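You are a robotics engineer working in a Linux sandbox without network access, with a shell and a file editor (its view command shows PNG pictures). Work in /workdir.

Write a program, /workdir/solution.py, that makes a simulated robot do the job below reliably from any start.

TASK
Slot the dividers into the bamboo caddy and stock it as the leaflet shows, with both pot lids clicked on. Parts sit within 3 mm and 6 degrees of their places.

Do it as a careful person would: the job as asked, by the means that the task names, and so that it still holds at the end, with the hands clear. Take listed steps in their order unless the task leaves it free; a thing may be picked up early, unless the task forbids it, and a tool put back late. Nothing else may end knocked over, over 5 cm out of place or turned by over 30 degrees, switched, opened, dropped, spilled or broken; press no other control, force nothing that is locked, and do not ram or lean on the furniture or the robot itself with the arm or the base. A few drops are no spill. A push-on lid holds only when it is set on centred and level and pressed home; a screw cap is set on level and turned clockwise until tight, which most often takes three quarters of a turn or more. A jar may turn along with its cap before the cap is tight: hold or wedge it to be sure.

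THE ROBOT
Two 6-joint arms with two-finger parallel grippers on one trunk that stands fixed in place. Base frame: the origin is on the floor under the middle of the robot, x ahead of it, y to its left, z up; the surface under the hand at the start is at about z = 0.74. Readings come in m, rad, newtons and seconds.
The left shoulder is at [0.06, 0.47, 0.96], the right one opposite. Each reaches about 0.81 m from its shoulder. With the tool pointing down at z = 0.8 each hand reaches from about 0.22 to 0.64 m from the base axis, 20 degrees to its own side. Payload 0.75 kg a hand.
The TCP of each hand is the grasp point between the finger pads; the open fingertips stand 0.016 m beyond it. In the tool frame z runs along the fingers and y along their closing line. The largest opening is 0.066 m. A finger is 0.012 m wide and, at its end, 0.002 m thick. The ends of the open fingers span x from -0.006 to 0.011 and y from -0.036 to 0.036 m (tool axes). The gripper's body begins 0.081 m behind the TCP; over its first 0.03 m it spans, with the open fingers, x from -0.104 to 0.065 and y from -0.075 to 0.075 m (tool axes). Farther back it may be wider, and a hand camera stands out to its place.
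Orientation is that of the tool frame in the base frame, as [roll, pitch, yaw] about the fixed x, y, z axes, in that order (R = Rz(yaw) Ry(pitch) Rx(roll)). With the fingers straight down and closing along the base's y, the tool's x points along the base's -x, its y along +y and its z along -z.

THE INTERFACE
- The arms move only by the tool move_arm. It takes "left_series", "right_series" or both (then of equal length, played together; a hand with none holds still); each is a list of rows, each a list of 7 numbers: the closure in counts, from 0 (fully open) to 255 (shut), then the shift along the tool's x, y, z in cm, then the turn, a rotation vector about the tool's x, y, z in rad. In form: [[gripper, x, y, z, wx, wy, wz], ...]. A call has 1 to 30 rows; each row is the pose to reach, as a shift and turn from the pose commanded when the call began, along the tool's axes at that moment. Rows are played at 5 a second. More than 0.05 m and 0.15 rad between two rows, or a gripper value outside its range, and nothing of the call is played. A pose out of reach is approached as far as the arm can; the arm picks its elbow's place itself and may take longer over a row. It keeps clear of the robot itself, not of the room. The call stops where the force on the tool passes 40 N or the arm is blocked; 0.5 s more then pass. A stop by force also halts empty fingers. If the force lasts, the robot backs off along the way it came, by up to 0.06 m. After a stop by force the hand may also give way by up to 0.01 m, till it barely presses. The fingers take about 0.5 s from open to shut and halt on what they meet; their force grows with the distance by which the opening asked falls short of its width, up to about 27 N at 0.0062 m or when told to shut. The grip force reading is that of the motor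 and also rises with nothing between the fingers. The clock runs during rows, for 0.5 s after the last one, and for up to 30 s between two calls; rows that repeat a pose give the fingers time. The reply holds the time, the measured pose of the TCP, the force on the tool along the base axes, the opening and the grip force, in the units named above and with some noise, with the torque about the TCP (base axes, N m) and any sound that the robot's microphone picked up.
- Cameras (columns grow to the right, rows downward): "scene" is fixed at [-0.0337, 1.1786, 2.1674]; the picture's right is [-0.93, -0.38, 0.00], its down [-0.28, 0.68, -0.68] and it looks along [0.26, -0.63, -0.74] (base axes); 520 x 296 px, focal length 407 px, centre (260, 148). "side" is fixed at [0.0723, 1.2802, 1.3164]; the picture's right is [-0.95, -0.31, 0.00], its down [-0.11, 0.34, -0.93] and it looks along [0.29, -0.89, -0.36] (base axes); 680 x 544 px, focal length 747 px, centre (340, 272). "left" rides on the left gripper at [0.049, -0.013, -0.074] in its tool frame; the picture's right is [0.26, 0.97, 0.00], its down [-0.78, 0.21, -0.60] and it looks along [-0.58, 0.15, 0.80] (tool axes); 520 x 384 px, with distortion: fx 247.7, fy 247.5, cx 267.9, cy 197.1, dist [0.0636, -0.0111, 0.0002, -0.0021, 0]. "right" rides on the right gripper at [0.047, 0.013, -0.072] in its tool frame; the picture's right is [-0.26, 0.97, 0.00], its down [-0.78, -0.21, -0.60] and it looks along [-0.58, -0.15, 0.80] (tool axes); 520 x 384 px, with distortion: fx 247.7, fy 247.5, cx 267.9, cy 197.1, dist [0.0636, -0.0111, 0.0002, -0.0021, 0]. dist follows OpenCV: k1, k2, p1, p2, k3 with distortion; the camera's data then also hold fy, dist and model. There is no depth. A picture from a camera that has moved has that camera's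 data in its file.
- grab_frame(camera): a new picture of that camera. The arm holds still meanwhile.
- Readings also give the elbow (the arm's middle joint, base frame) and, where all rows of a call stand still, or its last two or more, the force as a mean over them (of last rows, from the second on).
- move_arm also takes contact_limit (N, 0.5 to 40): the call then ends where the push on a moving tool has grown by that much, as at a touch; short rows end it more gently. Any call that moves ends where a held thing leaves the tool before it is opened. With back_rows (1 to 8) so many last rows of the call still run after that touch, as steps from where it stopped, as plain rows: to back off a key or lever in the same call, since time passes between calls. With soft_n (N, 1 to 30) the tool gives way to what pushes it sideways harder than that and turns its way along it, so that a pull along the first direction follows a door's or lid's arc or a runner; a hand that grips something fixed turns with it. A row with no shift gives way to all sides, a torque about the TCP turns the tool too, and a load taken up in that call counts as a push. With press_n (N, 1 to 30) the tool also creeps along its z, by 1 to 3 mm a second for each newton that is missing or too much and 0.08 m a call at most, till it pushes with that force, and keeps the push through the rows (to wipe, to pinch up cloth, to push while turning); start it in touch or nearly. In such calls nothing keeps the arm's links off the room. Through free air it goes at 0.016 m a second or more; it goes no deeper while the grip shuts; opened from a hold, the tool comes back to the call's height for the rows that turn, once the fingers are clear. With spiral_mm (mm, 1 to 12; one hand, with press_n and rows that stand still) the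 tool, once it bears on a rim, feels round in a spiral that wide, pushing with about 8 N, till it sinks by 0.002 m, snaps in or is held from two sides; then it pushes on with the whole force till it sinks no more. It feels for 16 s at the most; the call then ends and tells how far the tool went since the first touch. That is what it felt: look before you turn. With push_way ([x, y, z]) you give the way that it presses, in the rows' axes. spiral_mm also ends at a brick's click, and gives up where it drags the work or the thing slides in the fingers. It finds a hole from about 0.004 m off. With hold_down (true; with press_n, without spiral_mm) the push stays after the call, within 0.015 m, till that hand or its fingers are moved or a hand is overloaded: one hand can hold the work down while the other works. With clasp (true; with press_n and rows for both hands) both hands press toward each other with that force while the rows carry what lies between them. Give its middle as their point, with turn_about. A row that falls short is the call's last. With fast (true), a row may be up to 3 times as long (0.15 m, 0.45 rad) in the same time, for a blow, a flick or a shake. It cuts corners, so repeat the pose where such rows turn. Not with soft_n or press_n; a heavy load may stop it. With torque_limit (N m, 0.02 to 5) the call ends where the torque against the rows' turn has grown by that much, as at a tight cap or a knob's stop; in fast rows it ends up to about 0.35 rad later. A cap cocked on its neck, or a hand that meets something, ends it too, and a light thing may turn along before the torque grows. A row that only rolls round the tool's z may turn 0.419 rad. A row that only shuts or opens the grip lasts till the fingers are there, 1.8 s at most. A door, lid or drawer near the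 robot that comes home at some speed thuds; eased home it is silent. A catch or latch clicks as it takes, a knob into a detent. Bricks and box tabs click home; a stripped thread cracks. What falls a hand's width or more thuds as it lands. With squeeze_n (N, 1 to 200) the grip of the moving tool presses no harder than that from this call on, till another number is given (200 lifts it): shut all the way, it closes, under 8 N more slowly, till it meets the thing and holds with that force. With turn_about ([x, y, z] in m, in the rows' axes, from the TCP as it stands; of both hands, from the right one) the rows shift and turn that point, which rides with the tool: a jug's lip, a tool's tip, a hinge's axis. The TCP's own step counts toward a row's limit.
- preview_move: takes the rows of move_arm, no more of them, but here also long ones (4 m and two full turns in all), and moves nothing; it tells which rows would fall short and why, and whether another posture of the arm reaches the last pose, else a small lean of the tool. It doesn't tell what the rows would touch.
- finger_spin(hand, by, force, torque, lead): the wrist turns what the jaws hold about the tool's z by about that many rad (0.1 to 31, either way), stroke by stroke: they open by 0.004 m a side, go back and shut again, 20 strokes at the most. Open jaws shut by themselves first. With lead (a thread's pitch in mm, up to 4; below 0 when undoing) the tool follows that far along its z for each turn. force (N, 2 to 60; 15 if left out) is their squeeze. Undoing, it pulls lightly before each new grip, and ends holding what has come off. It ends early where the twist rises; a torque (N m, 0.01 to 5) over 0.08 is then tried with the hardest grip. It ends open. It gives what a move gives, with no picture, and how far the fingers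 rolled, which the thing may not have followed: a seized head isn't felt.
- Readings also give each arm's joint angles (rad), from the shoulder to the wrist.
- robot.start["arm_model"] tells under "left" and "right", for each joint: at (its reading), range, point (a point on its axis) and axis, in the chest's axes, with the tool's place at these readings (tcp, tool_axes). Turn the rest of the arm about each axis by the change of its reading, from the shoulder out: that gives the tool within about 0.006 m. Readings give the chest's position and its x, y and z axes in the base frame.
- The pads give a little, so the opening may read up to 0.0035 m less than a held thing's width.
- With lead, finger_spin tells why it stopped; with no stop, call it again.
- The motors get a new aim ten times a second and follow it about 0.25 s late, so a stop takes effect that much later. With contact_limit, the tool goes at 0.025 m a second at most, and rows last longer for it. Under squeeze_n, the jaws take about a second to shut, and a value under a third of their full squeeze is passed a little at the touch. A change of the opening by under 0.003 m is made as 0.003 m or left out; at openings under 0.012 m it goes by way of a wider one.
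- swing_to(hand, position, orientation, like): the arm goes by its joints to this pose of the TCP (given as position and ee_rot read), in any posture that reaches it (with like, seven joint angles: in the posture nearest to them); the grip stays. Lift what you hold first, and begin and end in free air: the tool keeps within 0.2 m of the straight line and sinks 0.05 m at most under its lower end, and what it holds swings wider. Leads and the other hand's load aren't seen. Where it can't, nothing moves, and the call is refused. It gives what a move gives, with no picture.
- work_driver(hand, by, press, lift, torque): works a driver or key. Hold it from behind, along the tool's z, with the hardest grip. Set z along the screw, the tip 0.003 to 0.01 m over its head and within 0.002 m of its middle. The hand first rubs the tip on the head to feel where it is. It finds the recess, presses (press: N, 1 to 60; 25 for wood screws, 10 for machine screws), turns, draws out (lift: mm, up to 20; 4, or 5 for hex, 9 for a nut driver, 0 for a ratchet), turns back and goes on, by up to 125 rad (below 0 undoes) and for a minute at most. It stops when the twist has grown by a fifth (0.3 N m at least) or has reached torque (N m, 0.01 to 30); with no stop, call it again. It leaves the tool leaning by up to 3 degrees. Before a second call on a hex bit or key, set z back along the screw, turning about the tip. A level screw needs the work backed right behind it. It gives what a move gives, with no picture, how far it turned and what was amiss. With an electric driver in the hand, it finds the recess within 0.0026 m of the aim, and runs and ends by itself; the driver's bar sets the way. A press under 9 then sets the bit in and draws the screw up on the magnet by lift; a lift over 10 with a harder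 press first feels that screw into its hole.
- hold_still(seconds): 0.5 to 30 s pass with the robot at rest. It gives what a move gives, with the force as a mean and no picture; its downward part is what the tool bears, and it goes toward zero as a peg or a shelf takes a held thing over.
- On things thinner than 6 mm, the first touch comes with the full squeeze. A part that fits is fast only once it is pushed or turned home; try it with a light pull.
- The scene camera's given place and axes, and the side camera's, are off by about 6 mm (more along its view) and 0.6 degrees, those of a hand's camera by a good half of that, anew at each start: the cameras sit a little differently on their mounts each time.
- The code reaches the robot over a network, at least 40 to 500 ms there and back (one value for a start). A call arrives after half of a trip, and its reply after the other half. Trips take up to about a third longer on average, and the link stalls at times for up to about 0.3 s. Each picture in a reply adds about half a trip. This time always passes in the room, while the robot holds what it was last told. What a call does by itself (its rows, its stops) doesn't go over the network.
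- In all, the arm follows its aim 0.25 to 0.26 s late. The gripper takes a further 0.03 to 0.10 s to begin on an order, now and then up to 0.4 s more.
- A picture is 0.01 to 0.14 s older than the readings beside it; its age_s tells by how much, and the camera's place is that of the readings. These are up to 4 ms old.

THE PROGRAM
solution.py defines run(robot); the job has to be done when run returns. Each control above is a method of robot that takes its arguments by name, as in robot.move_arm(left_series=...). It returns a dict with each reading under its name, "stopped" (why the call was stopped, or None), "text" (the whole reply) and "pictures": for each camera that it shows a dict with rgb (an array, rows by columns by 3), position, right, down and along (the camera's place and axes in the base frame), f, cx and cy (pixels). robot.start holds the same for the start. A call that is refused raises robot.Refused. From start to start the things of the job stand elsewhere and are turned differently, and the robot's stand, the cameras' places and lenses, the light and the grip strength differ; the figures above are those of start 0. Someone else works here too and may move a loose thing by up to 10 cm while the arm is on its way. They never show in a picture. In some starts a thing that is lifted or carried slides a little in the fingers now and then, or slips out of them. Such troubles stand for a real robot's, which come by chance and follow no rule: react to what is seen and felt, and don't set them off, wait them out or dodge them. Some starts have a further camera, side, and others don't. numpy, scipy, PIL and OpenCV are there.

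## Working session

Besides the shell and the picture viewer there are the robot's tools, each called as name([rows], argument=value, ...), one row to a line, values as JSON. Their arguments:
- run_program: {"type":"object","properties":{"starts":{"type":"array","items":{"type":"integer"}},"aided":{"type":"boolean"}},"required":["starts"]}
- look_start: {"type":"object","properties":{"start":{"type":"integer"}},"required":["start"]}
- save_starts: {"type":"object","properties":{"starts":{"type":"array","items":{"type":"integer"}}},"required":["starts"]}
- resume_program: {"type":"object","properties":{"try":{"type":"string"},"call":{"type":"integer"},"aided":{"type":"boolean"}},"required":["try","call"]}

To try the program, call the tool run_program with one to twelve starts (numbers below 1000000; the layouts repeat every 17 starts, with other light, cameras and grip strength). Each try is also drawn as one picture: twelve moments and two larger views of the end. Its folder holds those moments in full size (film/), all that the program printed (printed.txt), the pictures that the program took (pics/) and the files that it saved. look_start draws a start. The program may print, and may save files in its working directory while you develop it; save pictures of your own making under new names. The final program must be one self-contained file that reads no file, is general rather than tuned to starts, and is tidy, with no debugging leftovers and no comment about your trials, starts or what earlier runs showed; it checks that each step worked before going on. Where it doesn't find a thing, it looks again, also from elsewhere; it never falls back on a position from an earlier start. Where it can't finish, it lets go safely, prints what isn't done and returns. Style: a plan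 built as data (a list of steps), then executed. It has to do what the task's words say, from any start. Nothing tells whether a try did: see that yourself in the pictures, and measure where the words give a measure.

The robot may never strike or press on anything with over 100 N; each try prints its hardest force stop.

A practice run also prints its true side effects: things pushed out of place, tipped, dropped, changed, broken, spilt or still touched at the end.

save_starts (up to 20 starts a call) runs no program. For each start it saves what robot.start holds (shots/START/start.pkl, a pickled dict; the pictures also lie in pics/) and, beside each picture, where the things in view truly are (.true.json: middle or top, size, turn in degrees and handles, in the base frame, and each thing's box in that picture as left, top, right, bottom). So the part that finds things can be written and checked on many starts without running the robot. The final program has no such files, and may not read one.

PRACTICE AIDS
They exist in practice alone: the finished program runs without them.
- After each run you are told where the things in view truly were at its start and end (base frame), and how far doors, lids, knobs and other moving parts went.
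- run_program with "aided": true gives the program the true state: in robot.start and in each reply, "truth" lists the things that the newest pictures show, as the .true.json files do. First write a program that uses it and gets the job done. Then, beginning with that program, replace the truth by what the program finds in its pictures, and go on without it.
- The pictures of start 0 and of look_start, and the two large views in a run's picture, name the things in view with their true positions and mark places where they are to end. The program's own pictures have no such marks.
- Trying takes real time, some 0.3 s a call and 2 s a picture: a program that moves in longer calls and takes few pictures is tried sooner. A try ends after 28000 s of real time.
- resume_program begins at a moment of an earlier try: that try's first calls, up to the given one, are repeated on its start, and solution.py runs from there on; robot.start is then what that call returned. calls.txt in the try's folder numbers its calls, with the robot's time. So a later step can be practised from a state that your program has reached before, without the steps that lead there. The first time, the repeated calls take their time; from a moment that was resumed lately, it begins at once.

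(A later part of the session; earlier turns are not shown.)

View /workdir/pics/a.png

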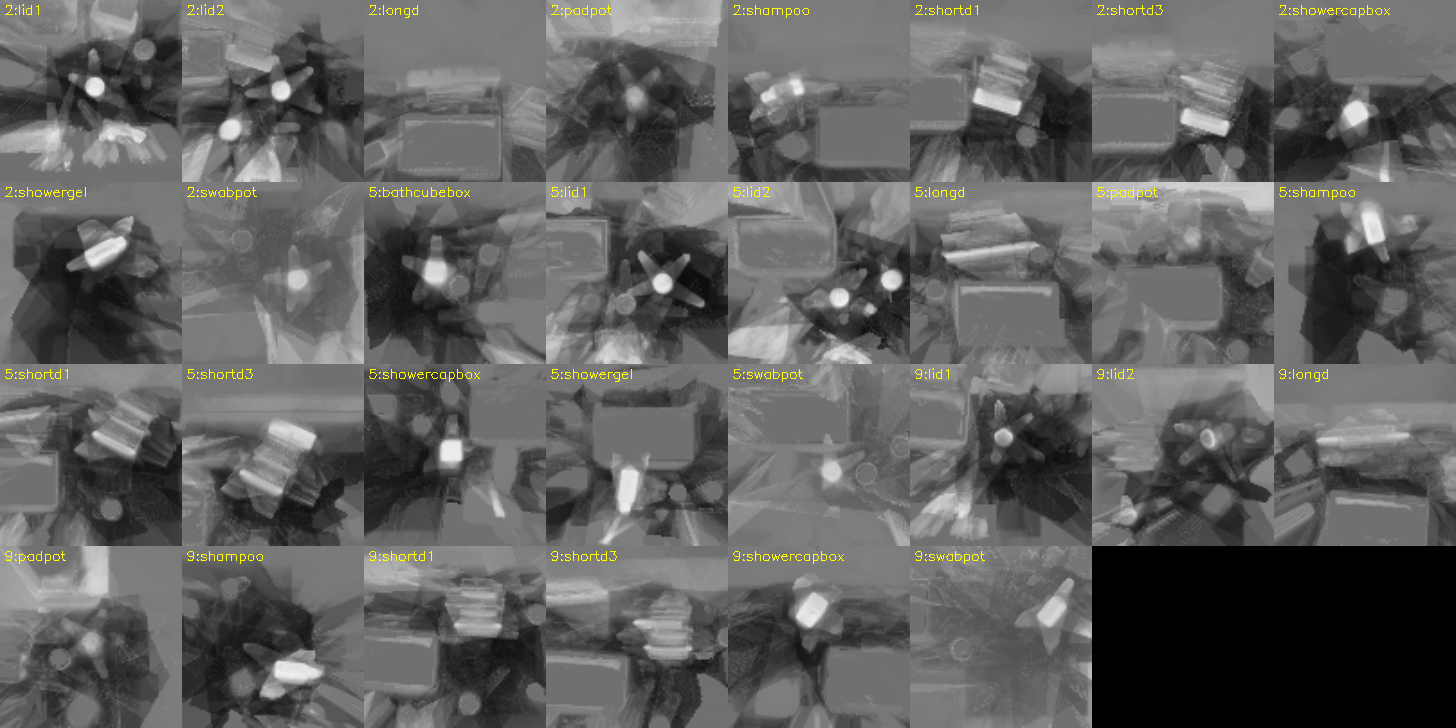

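```bash
cd /workdir && wc -l src/*.py dev/*.py 2>/dev/null; ls; cat build.sh; cat src/a_geometry.py src/b_shapes.py
```

```text
   140 src/a_geometry.py
   164 src/b_shapes.py
   441 src/c_vision.py
   231 src/d_search.py
   162 src/e_arm.py
   295 src/f_planning.py
    41 src/g_plan.py
   488 src/h_job.py
    17 dev/c1.py
    34 dev/c2.py
    18 dev/c3.py
    37 dev/c4.py
    13 dev/c5.py
    72 dev/collect.py
    10 dev/common.py
    11 dev/crop.py
     9 dev/d1.py
    29 dev/drops.py
    21 dev/eb.py
     7 dev/eb2.py
    27 dev/ex1.py
    58 dev/exbase.py
    57 dev/f1.py
    66 dev/f2.py
     8 dev/f3.py
    15 dev/fl.py
     9 dev/fl2.py
    87 dev/footer.py
    16 dev/hist.py
    19 dev/j1.py
    20 dev/k1.py
    18 dev/k2.py
    23 dev/kin.py
    14 dev/lf.py
    10 dev/lg.py
    26 dev/lib.py
    37 dev/lidfit.py
     8 dev/m1.py
    15 dev/m2.py
    12 dev/mont.py
    20 dev/ov.py
    28 dev/p1.py
    30 dev/p2.py
    10 dev/p3.py
     7 dev/p4.py
    14 dev/p5.py
    17 dev/plan0.py
    35 dev/sv.py
    22 dev/v1.py
    22 dev/v10.py
     9 dev/v11.py
    13 dev/v12.py
    13 dev/v13.py
    25 dev/v14.py
     5 dev/v15.py
    12 dev/v16.py
    10 dev/v2.py
    24 dev/v3.py
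    16 dev/v4.py
    23 dev/v5.py
    12 dev/v6.py
    10 dev/v7.py
    13 dev/v8.py
    27 dev/v9.py
    53 dev/vis0.py
     7 dev/zoom.py
  3262 total
build.sh
dev
pics
runs
shots
solution.py
src
start0
#!/bin/bash
cd /workdir; cat src/*.py > solution.py; for f in "$@"; do cat dev/$f.py >> solution.py; done; python -c "import ast;ast.parse(open('/workdir/solution.py').read())"
"""Fit the dividers into the guest caddy, stock it and click the pot lids on.

The hand cameras find the things by colour and measure them by their edges. One
Kalman filter holds the things' poses together with the errors of each arm's
joints and camera mount. The job itself is the list PLAN, which run() executes.
"""
import copy
import functools
import itertools
from dataclasses import dataclass, field

import cv2
import numpy as np
from scipy.linalg import block_diag
from scipy.ndimage import gaussian_filter, gaussian_filter1d, map_coordinates
from scipy.spatial import ConvexHull
from scipy.spatial.transform import Rotation

MM = 0.001
DEG = np.pi / 180
X, Y, Z = 0, 1, 2
TABLE_Z = 0.74


# ---------------------------------------------------------------- geometry

def frame(position=(0, 0, 0), turn=(0, 0, 0)):
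    """Homogeneous poses from positions and rotation vectors (both may be stacks)."""
    position, turn = np.broadcast_arrays(np.asarray(position, float), np.asarray(turn, float))
    stack = position.shape[:-1]
    pose = np.zeros(stack + (4, 4))
    pose[..., :3, :3] = Rotation.from_rotvec(turn.reshape(-1, 3).copy()).as_matrix().reshape(stack + (3, 3))
    pose[..., :3, 3] = position
    pose[..., 3, 3] = 1
    return pose


def about(axis, angle):
    return frame(turn=np.multiply.outer(angle, np.eye(3)[axis]))


def along(axis, length):
    return frame(np.multiply.outer(length, np.eye(3)[axis]))


def on_table(x, y, yaw=0.0):
    return frame((x, y, TABLE_Z), (0, 0, yaw))


def inverse(pose):
    return np.linalg.inv(pose)


def nudge(step):
    """The pose for a six-vector of shift and turn."""
    return frame(step[..., :3], step[..., 3:])


def step_of(pose):
    """The six-vector of shift and turn for a pose."""
    turn = Rotation.from_matrix(pose[..., :3, :3].reshape(-1, 3, 3)).as_rotvec()
    return np.concatenate([pose[..., :3, 3], turn.reshape(pose.shape[:-2] + (3,))], -1)


def place(pose, points):
    return points @ np.swapaxes(pose[..., :3, :3], -1, -2) + pose[..., None, :3, 3]


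def yaw_of(pose):
    return np.arctan2(pose[..., Y, X], pose[..., X, X])


def lean_of(pose):
    return np.arccos(np.clip(pose[..., Z, Z], -1, 1))


def wrap(angle, period=2 * np.pi):
    return (angle + period / 2) % period - period / 2


def length(vectors):
    return np.linalg.norm(vectors, axis=-1)


def unit(vectors):
    return vectors / (length(vectors)[..., None] + 1e-12)


def combinations(*values):
    """Every combination of the values, as one flat array for each of them."""
    return [grid.ravel() for grid in np.meshgrid(*values, indexing="ij")]


# -------------------------------------------------------------- kinematics

SIDES = {"left": 1, "right": -1}
OTHER = {"left": "right", "right": "left"}
SHOULDER = np.array([0.06, 0.47, 0.96])
UPPER_ARM = np.array([0.05955, 0, 0.3])
FOREARM = 0.3
HAND = 0.1997
FLANGE = about(Y, np.pi / 2)
JOINT_LOW = np.array([-100, -80, 30, -150, 8, -170]) * DEG
JOINT_HIGH = np.array([100, 69, 165, 150, 122, 170]) * DEG


def shoulder_of(side):
    return SHOULDER * [1, SIDES[side], 1]


def forward(side, joints):
    """Tool poses for joint angles (waist, shoulder, elbow, roll, pitch, roll)."""
    mirror = -SIDES[side]
    q = np.moveaxis(joints, -1, 0)
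    return (frame(shoulder_of(side)) @ about(Z, mirror * q[0]) @ about(Y, q[1]) @ frame(UPPER_ARM)
            @ about(Y, q[2] - np.pi / 2) @ along(X, FOREARM) @ about(X, mirror * q[3])
            @ about(Y, q[4]) @ about(X, mirror * q[5]) @ along(X, HAND) @ FLANGE)


def backward(side, tool):
    """Joint angles for tool poses; beyond the arm's reach the elbow is straight."""
    mirror = -SIDES[side]
    x, y, z = np.moveaxis(tool[..., :3, 3] - HAND * tool[..., :3, Z] - shoulder_of(side), -1, 0)
    upper, crank = length(UPPER_ARM), np.arctan2(UPPER_ARM[X], UPPER_ARM[Z])
    bend = np.arccos(np.clip((x * x + y * y + z * z - upper ** 2 - FOREARM ** 2) / (2 * upper * FOREARM), -1, 1))
    waist = np.arctan2(y, x)
    shoulder = (np.arctan2(np.hypot(x, y), z) - crank
                - np.arctan2(FOREARM * np.sin(bend), upper + FOREARM * np.cos(bend)))
    elbow = bend + crank
    wrist = about(Y, np.pi / 2 - shoulder - elbow) @ about(Z, -waist) @ tool @ FLANGE.T
    return np.stack([mirror * waist, shoulder, elbow,
                     mirror * np.arctan2(wrist[..., Y, X], -wrist[..., Z, X]),
                     np.arccos(np.clip(wrist[..., X, X], -1, 1)),
                     mirror * np.arctan2(wrist[..., X, Y], wrist[..., X, Z])], -1)


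def tool_turn(heading, tilt, spin=0.0):
    """A tool that points down, but leans by tilt toward the heading, and is spun about its fingers."""
    return about(Z, heading) @ about(Y, np.pi - tilt) @ about(Z, spin)


# ------------------------------------------------------------------ shapes
# Sizes are in mm here. A shape's origin is the middle of its foot.

# Red, green and blue of a level face, as multiples of the grey table's.
COLOURS = {
    "white": (1.43, 1.4, 1.34), "grey": (0.9, 0.87, 0.84), "black": (0.6, 0.6, 0.6), "hand": (0.3, 0.3, 0.3),
    "bamboo": (1.2, 0.94, 0.59), "beech": (1.11, 0.89, 0.65), "walnut": (0.84, 0.62, 0.46),
    "blue": (0.72, 0.89, 1.16), "yellow": (1.46, 1.23, 0.6), "green": (0.75, 1.05, 0.74), "pink": (1.46, 1.01, 1.09),
    "purple": (0.94, 0.75, 1.1), "orange": (1.48, 0.96, 0.55),
}
EDGE_STEP = 1.5 * MM


class Solid:
    """A convex body: its planes, and samples of its edges (point, step, both normals)."""

    def __init__(self, colour, corners):
        self.colour = np.array(COLOURS[colour], float)
        self.corners = np.array(corners, float) * MM
        hull = ConvexHull(self.corners)
        self.planes, face = np.unique(hull.equations.round(6) + 0.0, axis=0, return_inverse=True)
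        face, samples = face.ravel(), []
        for one, corner in np.argwhere(face[:, None] < face[hull.neighbors]):
            start, end = self.corners[np.delete(hull.simplices[one], corner)]
            normals = self.planes[face[[one, hull.neighbors[one, corner]]], :3]
            count = max(1, round(length(end - start) / EDGE_STEP))
            step = (end - start) / count
            samples += [[start + (i + 0.5) * step, step, *normals] for i in range(count)]
        self.edges = np.array(samples)
        self.triangles = self.corners[hull.simplices]


class Shape:
    """A rigid body made of convex solids; the seams between them don't count as edges."""

    def __init__(self, *solids):
        self.solids = solids
        edges = np.concatenate([solid.edges for solid in solids])
        for own, other in ((2, 3), (3, 2)):
            point, normal = edges[:, 0], edges[:, own]
            inward = unit(np.cross(normal, np.cross(normal, edges[:, other])))
            edges = edges[self.distance(point + 0.02 * MM * (normal + inward)) > 0]
        self.edges = edges
        self.corners = np.concatenate([solid.corners for solid in solids])
        self.low, self.high = self.corners.min(0), self.corners.max(0)
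        self.middle, self.radius = (self.low + self.high) / 2, length(self.high - self.low) / 2
        self.height = self.high[Z]
        self.points = self.edges[::4, 0]

    def distance(self, points):
        """About how far points lie outside the shape; below zero inside."""
        return np.min([(points @ s.planes[:, :3].T + s.planes[:, 3]).max(-1) for s in self.solids], 0)

    @functools.lru_cache(maxsize=64)
    def skin(self, spacing):
        """Points all over the surface, about so far apart."""
        points = [self.corners]
        for a, b, c in np.concatenate([solid.triangles for solid in self.solids]):
            u, v = combinations(*[np.linspace(0, 1, 2 + int(length(end - a) / spacing)) for end in (b, c)])
            points.append((a + np.outer(u, b - a) + np.outer(v, c - a))[u + v < 1.001])
        points = np.concatenate(points)
        return points[np.unique(np.round(1.3 * points / spacing), axis=0, return_index=True)[1]]

    def cast(self, origin, rays):
        """Depth, colour and normal of what each ray meets first."""
        depth, colour, normal = np.full(len(rays), np.inf), np.zeros(rays.shape), np.zeros(rays.shape)
        near = np.flatnonzero(length(np.cross(self.middle - origin, unit(rays))) < self.radius)
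        for solid in self.solids:
            slope = rays[near] @ solid.planes[:, :3].T + 1e-12
            crossing = -(solid.planes[:, :3] @ origin + solid.planes[:, 3]) / slope
            entries = np.where(slope < 0, crossing, -np.inf)
            entry = entries.max(1)
            hit = (entry > 0) & (entry < np.where(slope > 0, crossing, np.inf).min(1)) & (entry < depth[near])
            depth[near[hit]], colour[near[hit]] = entry[hit], solid.colour
            normal[near[hit]] = solid.planes[entries[hit].argmax(1), :3]
        return depth, colour, normal


def block(colour, xs, ys, zs):
    return Solid(colour, list(itertools.product(xs, ys, zs)))


def lathe(colour, *profile):
    """A round solid through the given (radius, height) pairs."""
    angles = np.arange(32) * 2 * np.pi / 32
    return Solid(colour, [(r * np.cos(a), r * np.sin(a), z) for r, z in profile for a in angles])


def board(*outline):
    """A piece of a divider from its outline of (x, z) pairs."""
    return Solid("walnut", [(x, y, z) for x, z in outline for y in (-2.5, 2.5)])


def lid_top(z):
    """The disc and the knob of a lid that lies on a rim at a height."""
    return (lathe("beech", (20.5, z + 1), (20.5, z + 5.5), (20, z + 6)),
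            lathe("beech", (8, z + 6), (8, z + 20), (7, z + 21)))


def span(half):
    return -half, half


FLOOR = 8
PITCH = 51
CADDY = Shape(
    block("bamboo", span(108.5), span(57.5), (0, FLOOR)),
    *[block("bamboo", span(108.5), (52.5 * s, 57.5 * s), (0, 44)) for s in (-1, 1)],
    *[block("bamboo", (103.5 * s, 108.5 * s), span(57.5), (0, 44)) for s in (-1, 1)],
    *[block("bamboo", (x0 * s, x1 * s), (48.5 * t, 52.5 * t), (0, 44))
      for x0, x1 in ((3.1, 47.9), (54.1, 103.5)) for s in (-1, 1) for t in (-1, 1)],
    *[block("bamboo", (99.5 * s, 103.5 * s), (3.1 * t, 52.5 * t), (0, 44)) for s in (-1, 1) for t in (-1, 1)])
LONG_DIVIDER = Shape(
    board((-100, 0), (100, 0), (102.5, 2.5), (102.5, 18), (-102.5, 18), (-102.5, 2.5)),
    *[board((3 * s, 0), (48 * s, 0), (48 * s, 34), (46 * s, 36), (5 * s, 36), (3 * s, 34)) for s in (-1, 1)],
    *[board((54 * s, 3), (102.5 * s, 3), (102.5 * s, 33.5), (100 * s, 36), (56 * s, 36), (54 * s, 34))
      for s in (-1, 1)])
SHORT_DIVIDER = Shape(
    board((-51.5, 18), (51.5, 18), (51.5, 33.5), (49, 36), (-49, 36), (-51.5, 33.5)),
    *[board((5 * s, 0), (49 * s, 0), (51.5 * s, 2.5), (51.5 * s, 18), (3 * s, 18), (3 * s, 2)) for s in (-1, 1)])
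REST_FLOOR = 6
REST_PITCH = 40
LONG_REST = Shape(block("beech", span(60), span(22), (0, REST_FLOOR)),
                  *[block("beech", span(60), (3.2 * s, 9 * s), (0, 16)) for s in (-1, 1)])
SHORT_REST = Shape(block("beech", span(40), span(62), (0, REST_FLOOR)),
                   *[block("beech", span(40), (y + 3.2 * s, y + 9 * s), (0, 16))
                     for y in (-REST_PITCH, 0, REST_PITCH) for s in (-1, 1)])
PLUG = 7
RIM = 58
LID = Shape(lathe("grey", (17, 0), (17, PLUG + 1)), *lid_top(PLUG))
LEAFLET = Shape(Solid("white", [(x, y, z) for x in span(210) for y, z in ((-96, 0), (93, 265), (93, 0))]))
PLATFORM = Shape(block("hand", (-100, 177), span(650), (42, 97)))


def bottle(colour):
    return Shape(lathe(colour, (19, 0), (19, 64), (12, 73)), lathe(colour, (11.6, 73), (11.6, 90)))


def carton(colour):
    return Shape(block(colour, span(20), span(20), (0, 60)))


def pot(colour):
    return Shape(lathe(colour, (20, 0), (20, RIM)), lathe("grey", (17, RIM - 1), (17, RIM + 0.05)))


def closed_pot(colour):
    return Shape(lathe(colour, (20, 0), (20, RIM + 1)), *lid_top(RIM))


@functools.lru_cache(maxsize=64)
def fingers(opening_mm):
    """Both fingers in the tool frame."""
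    wedge = [(-1.08, 0, 15.96), (8.76, 0, 15.96), (-1.08, 2, 15.96), (8.76, 2, 15.96),
             (24.23, 6.03, -40), (-20.44, 5.17, -40), (20.28, 25.82, -40), (-20.44, 25.82, -40)]
    knuckle = [(x * s, y, z) for x, z in ((25.5, -39), (30.5, -46), (31.5, -62)) for y in (4, 26) for s in (-1, 1)]
    return Shape(*[Solid("hand", [(x, (y + opening_mm / 2) * s, z) for x, y, z in part])
                   for part in (wedge, knuckle) for s in (-1, 1)])


HAND_BODY = Shape(block("hand", span(33), span(75), (-130, -62)), block("hand", (33, 65), span(28), (-115, -66)),
                  block("hand", (-104, -55), span(24), (-135, -86)), block("hand", span(40), span(35), (-235, -130)))
```

```bash
cd /workdir && cat src/c_vision.py
```

```text
# ---------------------------------------------------------------- pictures

OPPONENT = np.array([[1, 1, 1], [1, -1, 0], [0.5, 0.5, -1]], np.float32).T * np.float32([1 / 3, 1, 1])
GRID = 4 * MM
GRID_X, GRID_Y = np.meshgrid(np.arange(0.1, 0.95, GRID), np.arange(-0.72, 0.72, GRID))


def tones(rgb):
    """Brightness and two hue values, all logarithmic and zero for the table."""
    return np.log((np.maximum(rgb, 0) + 0.08) / 1.08).astype(np.float32) @ OPPONENT


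def hue_gap(seen, expected, noise):
    """Squared difference of hue and saturation, in units of what light and noise do to them."""
    strength = length(expected[..., 1:])
    way = unit(expected[..., 1:] + 1e-6)
    gap = seen[..., 1:] - expected[..., 1:]
    paler = (gap * way).sum(-1) / (noise + 0.18 * strength)
    other = (gap[..., 0] * way[..., 1] - gap[..., 1] * way[..., 0]) / (noise + 0.03 * strength)
    return paler ** 2 + other ** 2


def camera_pose(picture):
    axes = np.array([picture["right"], picture["down"], picture["along"]]).T
    return frame(picture["position"], Rotation.from_matrix(axes).as_rotvec())


class View:
    """A hand camera's picture, freed from distortion and scaled to the table's colour."""

    def __init__(self, side, picture, mount, opening, blinds):
        self.side, self.mount, self.blinds = side, mount, blinds
        self.hand = Thing("fingers", "fingers", "hand", fingers(round(opening / MM, 1)), base=np.eye(4), carrier=side)
        camera = camera_pose(picture)
        self.joints = backward(side, camera @ inverse(mount))
        self.lens = np.array([[picture["f"], 0, picture["cx"] - 0.5],
                              [0, picture.get("fy", picture["f"]), picture["cy"] - 0.5], [0, 0, 1]])
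        self.size = picture["rgb"].shape[1::-1]
        maps = cv2.initUndistortRectifyMap(self.lens, np.array(picture.get("dist", np.zeros(5)), float), None,
                                           self.lens, self.size, cv2.CV_32FC1)
        self.rgb = cv2.remap(picture["rgb"].astype(np.float32), *maps, cv2.INTER_CUBIC)
        self.framed = cv2.erode(cv2.remap(np.ones(self.size[::-1], np.uint8), *maps, cv2.INTER_NEAREST),
                                np.ones((5, 5)), borderValue=0) > 0
        self.clear = self.framed & ~self.outline(self.hand.shape, inverse(mount), margin=8)
        self.rgb /= self.table_colour(camera)

    def project(self, points):
        image = points @ self.lens.T
        return image[..., :2] / np.maximum(image[..., 2:], 1e-3)

    def rays(self, pixels):
        return np.concatenate([pixels, np.ones(pixels.shape[:-1] + (1,))], -1) @ inverse(self.lens).T

    def outline(self, shape, pose, margin):
        """The pixels that a shape covers, at a pose in the camera's frame."""
        mask = np.zeros(self.size[::-1], np.uint8)
        for solid in shape.solids:
            points = place(pose, solid.edges[:, 0])
            points = points[points[:, Z] > 4 * MM]
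            if len(points) > 2:
                cv2.fillConvexPoly(mask, cv2.convexHull(self.project(points).astype(np.int32)), 1)
        return cv2.dilate(mask, np.ones((2 * margin + 1,) * 2)) > 0

    def sample(self, image, pixels):
        pixels = pixels.astype(np.float32)
        return cv2.remap(image.astype(np.float32), pixels[..., 0], pixels[..., 1], cv2.INTER_LINEAR)

    def table_colour(self, camera):
        """The median of the grey pixels where the table should be."""
        rows, columns = np.nonzero(self.clear[::4, ::4])
        rays = self.rays(4 * np.stack([columns, rows], -1)) @ camera[:3, :3].T
        spots = camera[:3, 3] + rays * (TABLE_Z - camera[Z, 3]) / np.minimum(rays[:, Z:], -1e-3)
        rgb = self.rgb[4 * rows, 4 * columns]
        grey = (np.ptp(rgb, axis=1) < 0.25 * rgb.max(1)) & (rgb.max(1) > 45)
        on_top = grey & (np.abs(spots[:, :2] - (0.45, 0)) < (0.22, 0.58)).all(1)
        return np.median(rgb[on_top if on_top.sum() > 100 else grey if grey.any() else ...], 0)

    def likeness(self, colour):
        """How much each pixel looks like a colour, from 0 to 1; print is whatever is brighter or more colourful than the table."""
        seen = tones(cv2.GaussianBlur(self.rgb, (0, 0), 0.8))
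        if colour == "print":
            return np.clip((np.maximum(seen[..., 0], length(seen[..., 1:])) - 0.08) / 0.11, 0, 1)
        expected = tones(np.array(COLOURS[colour]))
        brighter = seen[..., 0] - expected[0]
        odd = np.maximum(brighter - 0.15, -brighter - (0.35 if colour == "white" else 0.7)).clip(0) / 0.08
        return np.exp(-0.25 * (hue_gap(seen, expected, 0.014) + odd ** 2)).astype(np.float32)

    def from_above(self, image, camera, height, fine=1):
        """An image of this view laid onto the level grid at a height, with so many pixels to a cell."""
        pitch, first = GRID / fine, (1 / fine - 1) * GRID / 2
        cells = np.array([[pitch, 0, GRID_X.min() + first], [0, pitch, GRID_Y.min() + first], [0, 0, height], [0, 0, 1]])
        return cv2.warpPerspective(image.astype(np.float32), self.lens @ inverse(camera)[:3] @ cells,
                                   tuple(fine * n for n in GRID_X.shape[::-1]), flags=cv2.INTER_LINEAR | cv2.WARP_INVERSE_MAP)


# --------------------------------------------------- what the robot believes

# Standard deviations: of an arm's model (offset, sag and wobble of the joints, the camera's mount) ...
JOINT_OFFSET = np.array([1, 1, 1, 4, 4, 4]) * DEG
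JOINT_SAG = np.array([0, 1.5, 1.5, 3, 3, 3]) * DEG
JOINT_WOBBLE = np.array([0.06, 0.06, 0.06, 0.12, 0.12, 0.12]) * DEG
MOUNT_ERROR = np.array([3 * MM, 3 * MM, 6 * MM, 0.2 * DEG, 0.2 * DEG, 0.35 * DEG])


def spread(flat, height, lean, yaw):
    """Standard deviations of a pose, from mm and degrees."""
    return np.array([flat * MM, flat * MM, height * MM, lean * DEG, lean * DEG, yaw * DEG])


# ... and of what one picture tells about a thing that is NEAR, however many edges it shows.
PICTURE_ERROR = spread(0.15, 0.3, 0.2, 0.1)
NEAR = 0.2
TRIALS = np.random.default_rng(0).normal(size=(3000, 6))
SIDE_STEP = 2
TELLING = np.array([0.15, 1, 1])  # brightness tells less about an edge than hue does
GLIMPSED, SEEN, WELL_SEEN = 0.3, 0.4, 0.62  # shares of a thing's edges that a picture bears out
ROUND = ("bottle", "pot", "closed pot", "lid")


@dataclass(eq=False)
class Thing:
    name: str
    kind: str
    colour: str
    shape: Shape
    slot: slice = None      # its error's place in the filter's state
    base: np.ndarray = None  # its pose in its carrier's frame; None until it is found
    carrier: object = None   # None for the table, a side for that hand, or another thing
    last: np.ndarray = None  # its pose when it was lost


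class Edges:
    """The visible edges of one thing in one picture, and the picture's own edges near them."""

    def __init__(self, view, thing, poses, up, doubt):
        pose = poses[thing]
        local = thing.shape.edges
        point = place(pose, local[:, 0])
        step, first, second = np.moveaxis(local[:, 1:] @ pose[:3, :3].T, 1, 0)
        front = [(normal * point).sum(1) < 0 for normal in (first, second)]
        pixel = view.project(point)
        tangent = view.project(point + step) - pixel
        keep = (front[0] != front[1]) | (front[0] & front[1] & ((first * second).sum(1) < 0.6))
        keep &= (point[:, Z] > 0.02) & (pixel > 0).all(1) & (pixel < np.array(view.size) - 1).all(1)
        keep &= np.arange(len(point)) * 0.618034 % 1 < length(tangent) / 4
        if thing.kind == "fingers":
            keep &= local[:, 0, Z] > -0.02
        elif thing.carrier not in SIDES and up @ pose[:3, Z] > 0.9:
            keep &= local[:, 0, Z] > 3 * MM
        local, point, pixel, tangent = local[keep, 0], point[keep], pixel[keep], unit(tangent[keep])
        across = tangent[:, ::-1] * (1, -1)

        offsets = np.array([0, -SIDE_STEP, SIDE_STEP])[:, None, None]
        depth, colour = self.render(view.rays(pixel + offsets * across).reshape(-1, 3), poses, up)
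        depth, expected = depth.reshape(3, -1), tones(colour).reshape(3, -1, 3)[1:]
        keep = (depth[0] > point[:, Z] - 1.5 * MM) & (depth.min(0) > point[:, Z] - 0.02)
        keep &= length(expected[1] - expected[0]) > 0.12
        keep &= view.framed[pixel[:, 1].astype(int), pixel[:, 0].astype(int)]
        local, point, pixel, tangent, across = (a[keep] for a in (local, point, pixel, tangent, across))
        self.count = len(point)
        if not self.count:
            return

        pull = across * np.diag(view.lens)[:2] / point[:, Z:]
        pull = np.column_stack([pull, -(pull * point[:, :2]).sum(1) / point[:, Z]]) @ pose[:3, :3]
        self.slopes = np.hstack([pull, np.cross(local, pull)])
        self.doubt = np.sqrt(np.einsum("ni,ij,nj->n", self.slopes, doubt, self.slopes))
        self.pixel, self.across = pixel, across
        self.search(view, pixel, tangent, across, expected[:, keep], fickle=thing.colour in ("black", "walnut"))

    @staticmethod
    def render(rays, poses, up):
        """Depth and shaded colour along the camera's rays."""
        depth, colour = np.full(len(rays), np.inf), np.ones(rays.shape)
        for thing, pose in poses.items():
            back = inverse(pose)
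            hit, paint, normal = thing.shape.cast(back[:3, 3], rays @ back[:3, :3].T)
            nearer = hit < depth
            depth[nearer] = hit[nearer]
            shade = 0.72 + 0.28 * normal[nearer] @ back[:3, :3] @ up if thing.kind != "fingers" else np.ones(nearer.sum())
            colour[nearer] = paint[nearer] * shade[:, None]
        return depth, colour

    def search(self, view, pixel, tangent, across, expected, fickle):
        """Find the steps in colour across each edge, and rate them against the expected colours.

        A fickle thing may look brighter or darker than its background, as gloss and shade have it.
        """
        reach = int(min(55, 3 * self.doubt.max() + 3)) + SIDE_STEP + 1
        steps = np.arange(-reach, reach + 1)
        lines = pixel[:, None] + steps[:, None] * across[:, None]
        profile = np.mean([view.sample(view.rgb, lines + k * tangent[:, None]) for k in (-1.5, 0, 1.5)], 0)
        change = length(gaussian_filter1d(profile @ OPPONENT, 0.8, axis=1, order=1) * (1, 1.3, 1.3))
        inner = np.arange(SIDE_STEP + 1, len(steps) - SIDE_STEP - 1)
        before, peak, after = (change[:, inner + k] for k in (-1, 0, 1))
        self.offsets = steps[inner] + np.clip((before - after) / (2 * (before - 2 * peak + after) - 1e-9), -0.5, 0.5)
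        seen = [tones(profile[:, inner + k]) for k in (-SIDE_STEP, SIDE_STEP)]
        expected = expected[:, :, None]
        contrast, wanted = seen[1] - seen[0], expected[1] - expected[0]
        agreement = (contrast * wanted) @ TELLING / (wanted ** 2 @ TELLING)
        if fickle:
            agreement = np.maximum(agreement, -0.7 * agreement)
        self.quality = ((peak >= before) & (peak > after) & (peak > 0.012)) * np.clip(2.5 * agreement, 0, 1)
        noise = np.where(length(expected[..., 1:]) < 0.01, 0.18, 0.06)  # black and grey mirror their surroundings
        self.quality *= np.exp(-0.12 * hue_gap(np.array(seen), expected, noise).sum(0))
        too_dark = np.maximum(expected[0], expected[1])[..., 0] - np.maximum(seen[0], seen[1])[..., 0]
        self.quality *= np.clip((1.4 - too_dark) / 0.3, 0, 1)
        self.distinct = (length(wanted[..., 1:]) > 0.1) | (np.abs(wanted[..., 0]) > 0.4)

    def best_guess(self, doubt):
        """The shift, out of many within the doubt, that lays most edges on edges of the picture."""
        blur = max(1.0, 0.2 * np.median(self.doubt))
        worth = blur * 2.5 * gaussian_filter1d(self.quality * np.where(self.distinct, 1, 1 / blur ** 2), blur, axis=1)
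        worth = np.pad(np.minimum(worth, 0.7), ((0, 0), (1, 1)))
        shifts = 1.2 * TRIALS @ np.linalg.cholesky(doubt + 1e-12 * np.eye(6)).T
        columns = np.clip(np.round(shifts @ self.slopes.T).astype(int) + worth.shape[1] // 2, 0, worth.shape[1] - 1)
        return shifts[(worth[np.arange(self.count), columns].mean(1) - 0.004 * length(TRIALS) ** 2).argmax()]

    def match(self, shift, narrowing):
        """Information and pull on the thing's pose, from the edges near where a shift would put it."""
        width = np.clip(self.doubt * narrowing, 0.7, 12)[:, None]
        weight = self.quality * np.exp(-0.5 * ((self.offsets - (self.slopes @ shift)[:, None]) / width) ** 2)
        weight *= np.where(self.distinct, 1, np.minimum(1, (1.2 / width) ** 2))
        self.support = np.average(weight.sum(1) > 0.15, weights=np.where(self.distinct[:, 0], 1, 0.4))
        weight /= (weight.sum(1, keepdims=True) + 0.25) * (1.5 * width) ** 2
        self.weight = weight
        return self.slopes.T @ (self.slopes * weight.sum(1)[:, None]), self.slopes.T @ (weight * self.offsets).sum(1)


class World:
    """The filter: poses of the things, and how each arm truly stands for given readings."""

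    def __init__(self, things):
        self.things = things
        arm = np.concatenate([JOINT_OFFSET, JOINT_SAG, JOINT_WOBBLE, MOUNT_ERROR])
        self.arm_slot = {side: np.arange(24).reshape(4, 6) + 24 * i for i, side in enumerate(SIDES)}
        for i, thing in enumerate(things):
            thing.slot = slice(48 + 6 * i, 54 + 6 * i)
        self.cov = np.diag(np.concatenate([arm, arm, np.zeros(6 * len(things))]) ** 2)
        self.state = np.zeros(len(self.cov))
        self.joints = {side: np.zeros(6) for side in SIDES}
        self.pictured, self.openings = dict(self.joints), dict.fromkeys(SIDES, 0.0)
        self.table = None

    def joint_error(self, side, joints, state=None):
        """What has to be added to the joints' readings."""
        state = self.state if state is None else state
        offset, sag, wobble, _ = np.moveaxis(state[..., self.arm_slot[side]], -2, 0)
        heights = (forward(side, joints[..., None, :] + 0.01 * np.eye(7, 6)) @ (-0.02, 0, -0.09, 1))[..., Z]
        return offset + wobble + sag * (heights[..., 6:] - heights[..., :6]) / 0.01

    def tool(self, side, joints=None, state=None):
        joints = self.joints[side] if joints is None else joints
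        return forward(side, joints + self.joint_error(side, joints, state))

    def joints_for(self, side, tool):
        """The readings at which a hand truly has a pose."""
        joints = backward(side, tool)
        return joints - self.joint_error(side, joints - self.joint_error(side, joints))

    def camera(self, view, state=None):
        state = self.state if state is None else state
        return self.tool(view.side, view.joints, state) @ view.mount @ nudge(state[..., self.arm_slot[view.side][3]])

    def local(self, thing, state=None):
        """A thing's pose in its carrier's frame."""
        state = self.state if state is None else state
        return thing.base if thing.slot is None else thing.base @ nudge(state[..., thing.slot])

    def pose(self, thing, view=None, state=None):
        own = self.local(thing, state)
        if thing.carrier in SIDES:
            return self.tool(thing.carrier, view.joints if view and view.side == thing.carrier else None, state) @ own
        return own if thing.carrier is None else self.pose(thing.carrier, view, state) @ own

    def place_on(self, carrier, pose):
        """A pose in the base frame, from one on a thing or on the table."""
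        return pose if carrier is None else self.pose(carrier) @ pose

    def knows(self, thing):
        return thing.base is not None and (not isinstance(thing.carrier, Thing) or self.knows(thing.carrier))

    def found(self):
        return [thing for thing in self.things if self.knows(thing)]

    def riders(self, thing):
        """What stands in or on a thing, directly or not."""
        direct = [other for other in self.things if other.carrier is thing and other.base is not None]
        return direct + [rider for other in direct for rider in self.riders(other)]

    def mark_table(self):
        """The table reaches at least as far as the things that stand on it: keep the outline round them."""
        corners = [place(self.pose(thing), thing.shape.corners) for thing in self.found() if thing.kind != "leaflet"]
        self.table = ConvexHull(np.concatenate(corners)[:, :2]).equations

    def blinds(self, side):
        """The parts of the robot that may be in a hand's way or view: its platform and the other hand."""
        other = OTHER[side]
        return [Thing("robot", "robot", "hand", shape, base=pose) for shape, pose in (
            (PLATFORM, on_table(0, 0)), (HAND_BODY, self.tool(other)),
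            (fingers(round(self.openings[other] / MM)), self.tool(other)))]

    def scene(self, view, state=None):
        """Everything that a picture may show, with its pose in the camera's frame."""
        back = inverse(self.camera(view, state))
        return {thing: back @ self.pose(thing, view, state) for thing in self.found() + [view.hand] + view.blinds}

    def shows(self, view, thing, points):
        """The pixels of some points of a thing, and which of them nothing hides."""
        poses = self.scene(view)
        points = place(poses[thing], points)
        pixels = view.project(points)
        seen = (points[:, Z] > 0.02) & (view.sample(view.framed, pixels[None])[0] > 0.99)
        depth, _ = Edges.render(view.rays(pixels[seen]), poses, np.zeros(3))
        seen[seen] = depth > points[seen, Z] - 2 * MM
        return pixels, seen

    def put(self, thing, pose, doubt, carrier=None, axes=np.eye(4)):
        """Start the belief about a thing afresh, from a pose in the base frame."""
        holder = np.eye(4) if carrier is None else self.tool(carrier) if carrier in SIDES else self.pose(carrier)
        thing.base, thing.carrier = inverse(holder) @ pose, carrier
        self.state[thing.slot] = self.cov[thing.slot] = self.cov[:, thing.slot] = 0
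        self.loosen(thing, doubt, axes)

    def lose(self, thing):
        """Give up the belief about a thing, but remember where it was."""
        thing.last, thing.base, thing.carrier = self.pose(thing), None, None

    def turn(self, thing, angle):
        """Count a symmetric thing's yaw from another side of it."""
        change = np.eye(len(self.state))
        change[thing.slot, thing.slot] = block_diag(*[about(Z, -angle)[:3, :3]] * 2)
        thing.base, self.state, self.cov = thing.base @ about(Z, angle), change @ self.state, change @ self.cov @ change.T

    def loosen(self, thing, doubt, axes=np.eye(4)):
        """Add to the doubt about a thing's pose, along and about some axes given in its own frame."""
        steps = step_of(axes @ nudge(1e-3 * np.diag(doubt)) @ inverse(axes)) * 1e3
        steps[:, 5] *= thing.kind not in ROUND
        self.cov[thing.slot, thing.slot] += steps.T @ steps

    def arrive(self, view):
        """The wobble of the last picture fades as the joints move on."""
        wobble = self.arm_slot[view.side][2]
        left = np.exp(-length(view.joints - self.pictured[view.side]) / 0.5)
        self.pictured[view.side] = view.joints
        self.state[wobble] *= left
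        self.cov[wobble] *= left
        self.cov[:, wobble] *= left
        self.cov[wobble, wobble] += (1 - left ** 2) * JOINT_WOBBLE ** 2

    def linearised(self, view, things):
        """How the things' poses, as the camera sees them, change with the state."""
        states = self.state + 1e-5 * np.eye(len(self.state) + 1, len(self.state))
        back = inverse(self.camera(view, states))
        poses = [back @ self.pose(thing, view, states) for thing in things]
        return np.vstack([step_of(inverse(pose[-1]) @ pose[:-1]).T / 1e-5 for pose in poses])

    def update(self, slopes, information, pull, slack):
        """Fold in a measurement of poses in the camera's frame, given in information form."""
        shared = self.cov @ slopes.T
        gain = shared @ inverse(np.eye(len(slopes)) + information @ (slopes @ shared + slack))
        self.state += gain @ pull
        self.cov -= gain @ information @ shared.T
        self.cov = (self.cov + self.cov.T) / 2

    def find_fingers(self, views):
        """Learn a camera's mount from the fingers, which alone stay put in all its pictures."""
        blend = copy.copy(views[0])
        blend.rgb = np.median([view.rgb for view in views], 0)
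        hand, slot = blend.hand, self.arm_slot[blend.side][3]
        for _ in range(2):
            self.cov[np.ix_(slot, slot)] = np.diag(MOUNT_ERROR ** 2)
            support = self.measure(blend, [hand]).get(hand, 0)
        return support

    def measure(self, view, things):
        """Fit things to a picture's edges. Gives the share of edges found, for each thing in view."""
        self.arrive(view)
        support = {}
        while things:
            edges, measurement = self.fit(view, things)
            support.update({thing: found.support for thing, found in edges.items()})
            things = [thing for thing in edges if support[thing] >= SEEN]
            if things and len(things) == len(edges):
                self.update(*measurement)
                break
        return support

    def refit(self, view, thing, support, doubt, axes=np.eye(4)):
        """Fit a thing again as if it had jumped, and keep that if it explains the picture clearly better."""
        before = self.state.copy(), self.cov.copy()
        self.loosen(thing, doubt, axes)
        again = self.measure(view, [thing]).get(thing, 0)
        if again > max(support + 0.12, SEEN):
            return again
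        self.state, self.cov = before
        return support

    def fit(self, view, things):
        """Pull the things' edges onto the picture's, within an ever narrower band."""
        state, edges, measurement = self.state, {}, None
        slopes = dict(zip(things, np.split(self.linearised(view, things), len(things))))
        doubts = {thing: slopes[thing] @ self.cov @ slopes[thing].T for thing in things}
        for narrowings in (np.geomspace(0.4, 0.15, 6), np.geomspace(0.25, 0.04, 10), np.geomspace(0.06, 0.01, 6)):
            poses, up = self.scene(view, state), self.camera(view, state)[Z, :3]
            edges = {thing: Edges(view, thing, poses, up, doubts[thing]) for thing in things}
            edges = {thing: found for thing, found in edges.items() if found.count >= 15}
            if not edges:
                break
            stacked = np.vstack([slopes[thing] for thing in edges])
            slack = np.diag(np.concatenate([PICTURE_ERROR * max(1, length(poses[thing][:3, 3]) / NEAR) for thing in edges]) ** 2)
            prior = stacked @ self.cov @ stacked.T + slack
            start = stacked @ (state - self.state)
            shift = start if measurement else np.concatenate([edges[thing].best_guess(doubts[thing]) for thing in edges])
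            for narrowing in narrowings:
                parts = [found.match(own, narrowing)
                         for found, own in zip(edges.values(), (shift - start).reshape(-1, 6))]
                information = block_diag(*[part[0] for part in parts])
                pull = np.concatenate([part[1] for part in parts]) + information @ start
                push = np.linalg.solve(np.eye(len(prior)) + information @ prior, pull)
                shift = prior @ push
            state = self.state + self.cov @ stacked.T @ push
            measurement = stacked, information, pull, slack
        return edges, measurement


def make_things():
    things = [Thing("caddy", "caddy", "bamboo", CADDY), Thing("leaflet", "leaflet", "print", LEAFLET)]
    for rest, shape, divider, slots in (("long", LONG_REST, LONG_DIVIDER, {"": 0}),
                                        ("short", SHORT_REST, SHORT_DIVIDER, {" 1": -1, " 2": 0, " 3": 1})):
        holder = Thing(f"{rest} rest", "rest", "walnut", shape)
        things += [holder] + [Thing(f"{rest} divider{number}", "divider", "walnut", divider, carrier=holder,
                                    base=frame((0, slot * REST_PITCH * MM, REST_FLOOR * MM)))
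                              for number, slot in slots.items()]
    things += [Thing(name, "bottle", colour, bottle(colour)) for name, colour in
               (("shampoo", "blue"), ("conditioner", "yellow"), ("shower gel", "green"), ("lotion", "pink"))]
    things += [Thing(name, "box", colour, carton(colour)) for name, colour in
               (("shower cap box", "purple"), ("bath cube box", "orange"))]
    things += [Thing(name, "pot", colour, pot(colour)) for name, colour in (("swab pot", "white"), ("pad pot", "black"))]
    return things + [Thing(f"lid {i}", "lid", "beech", LID) for i in (1, 2)]
```

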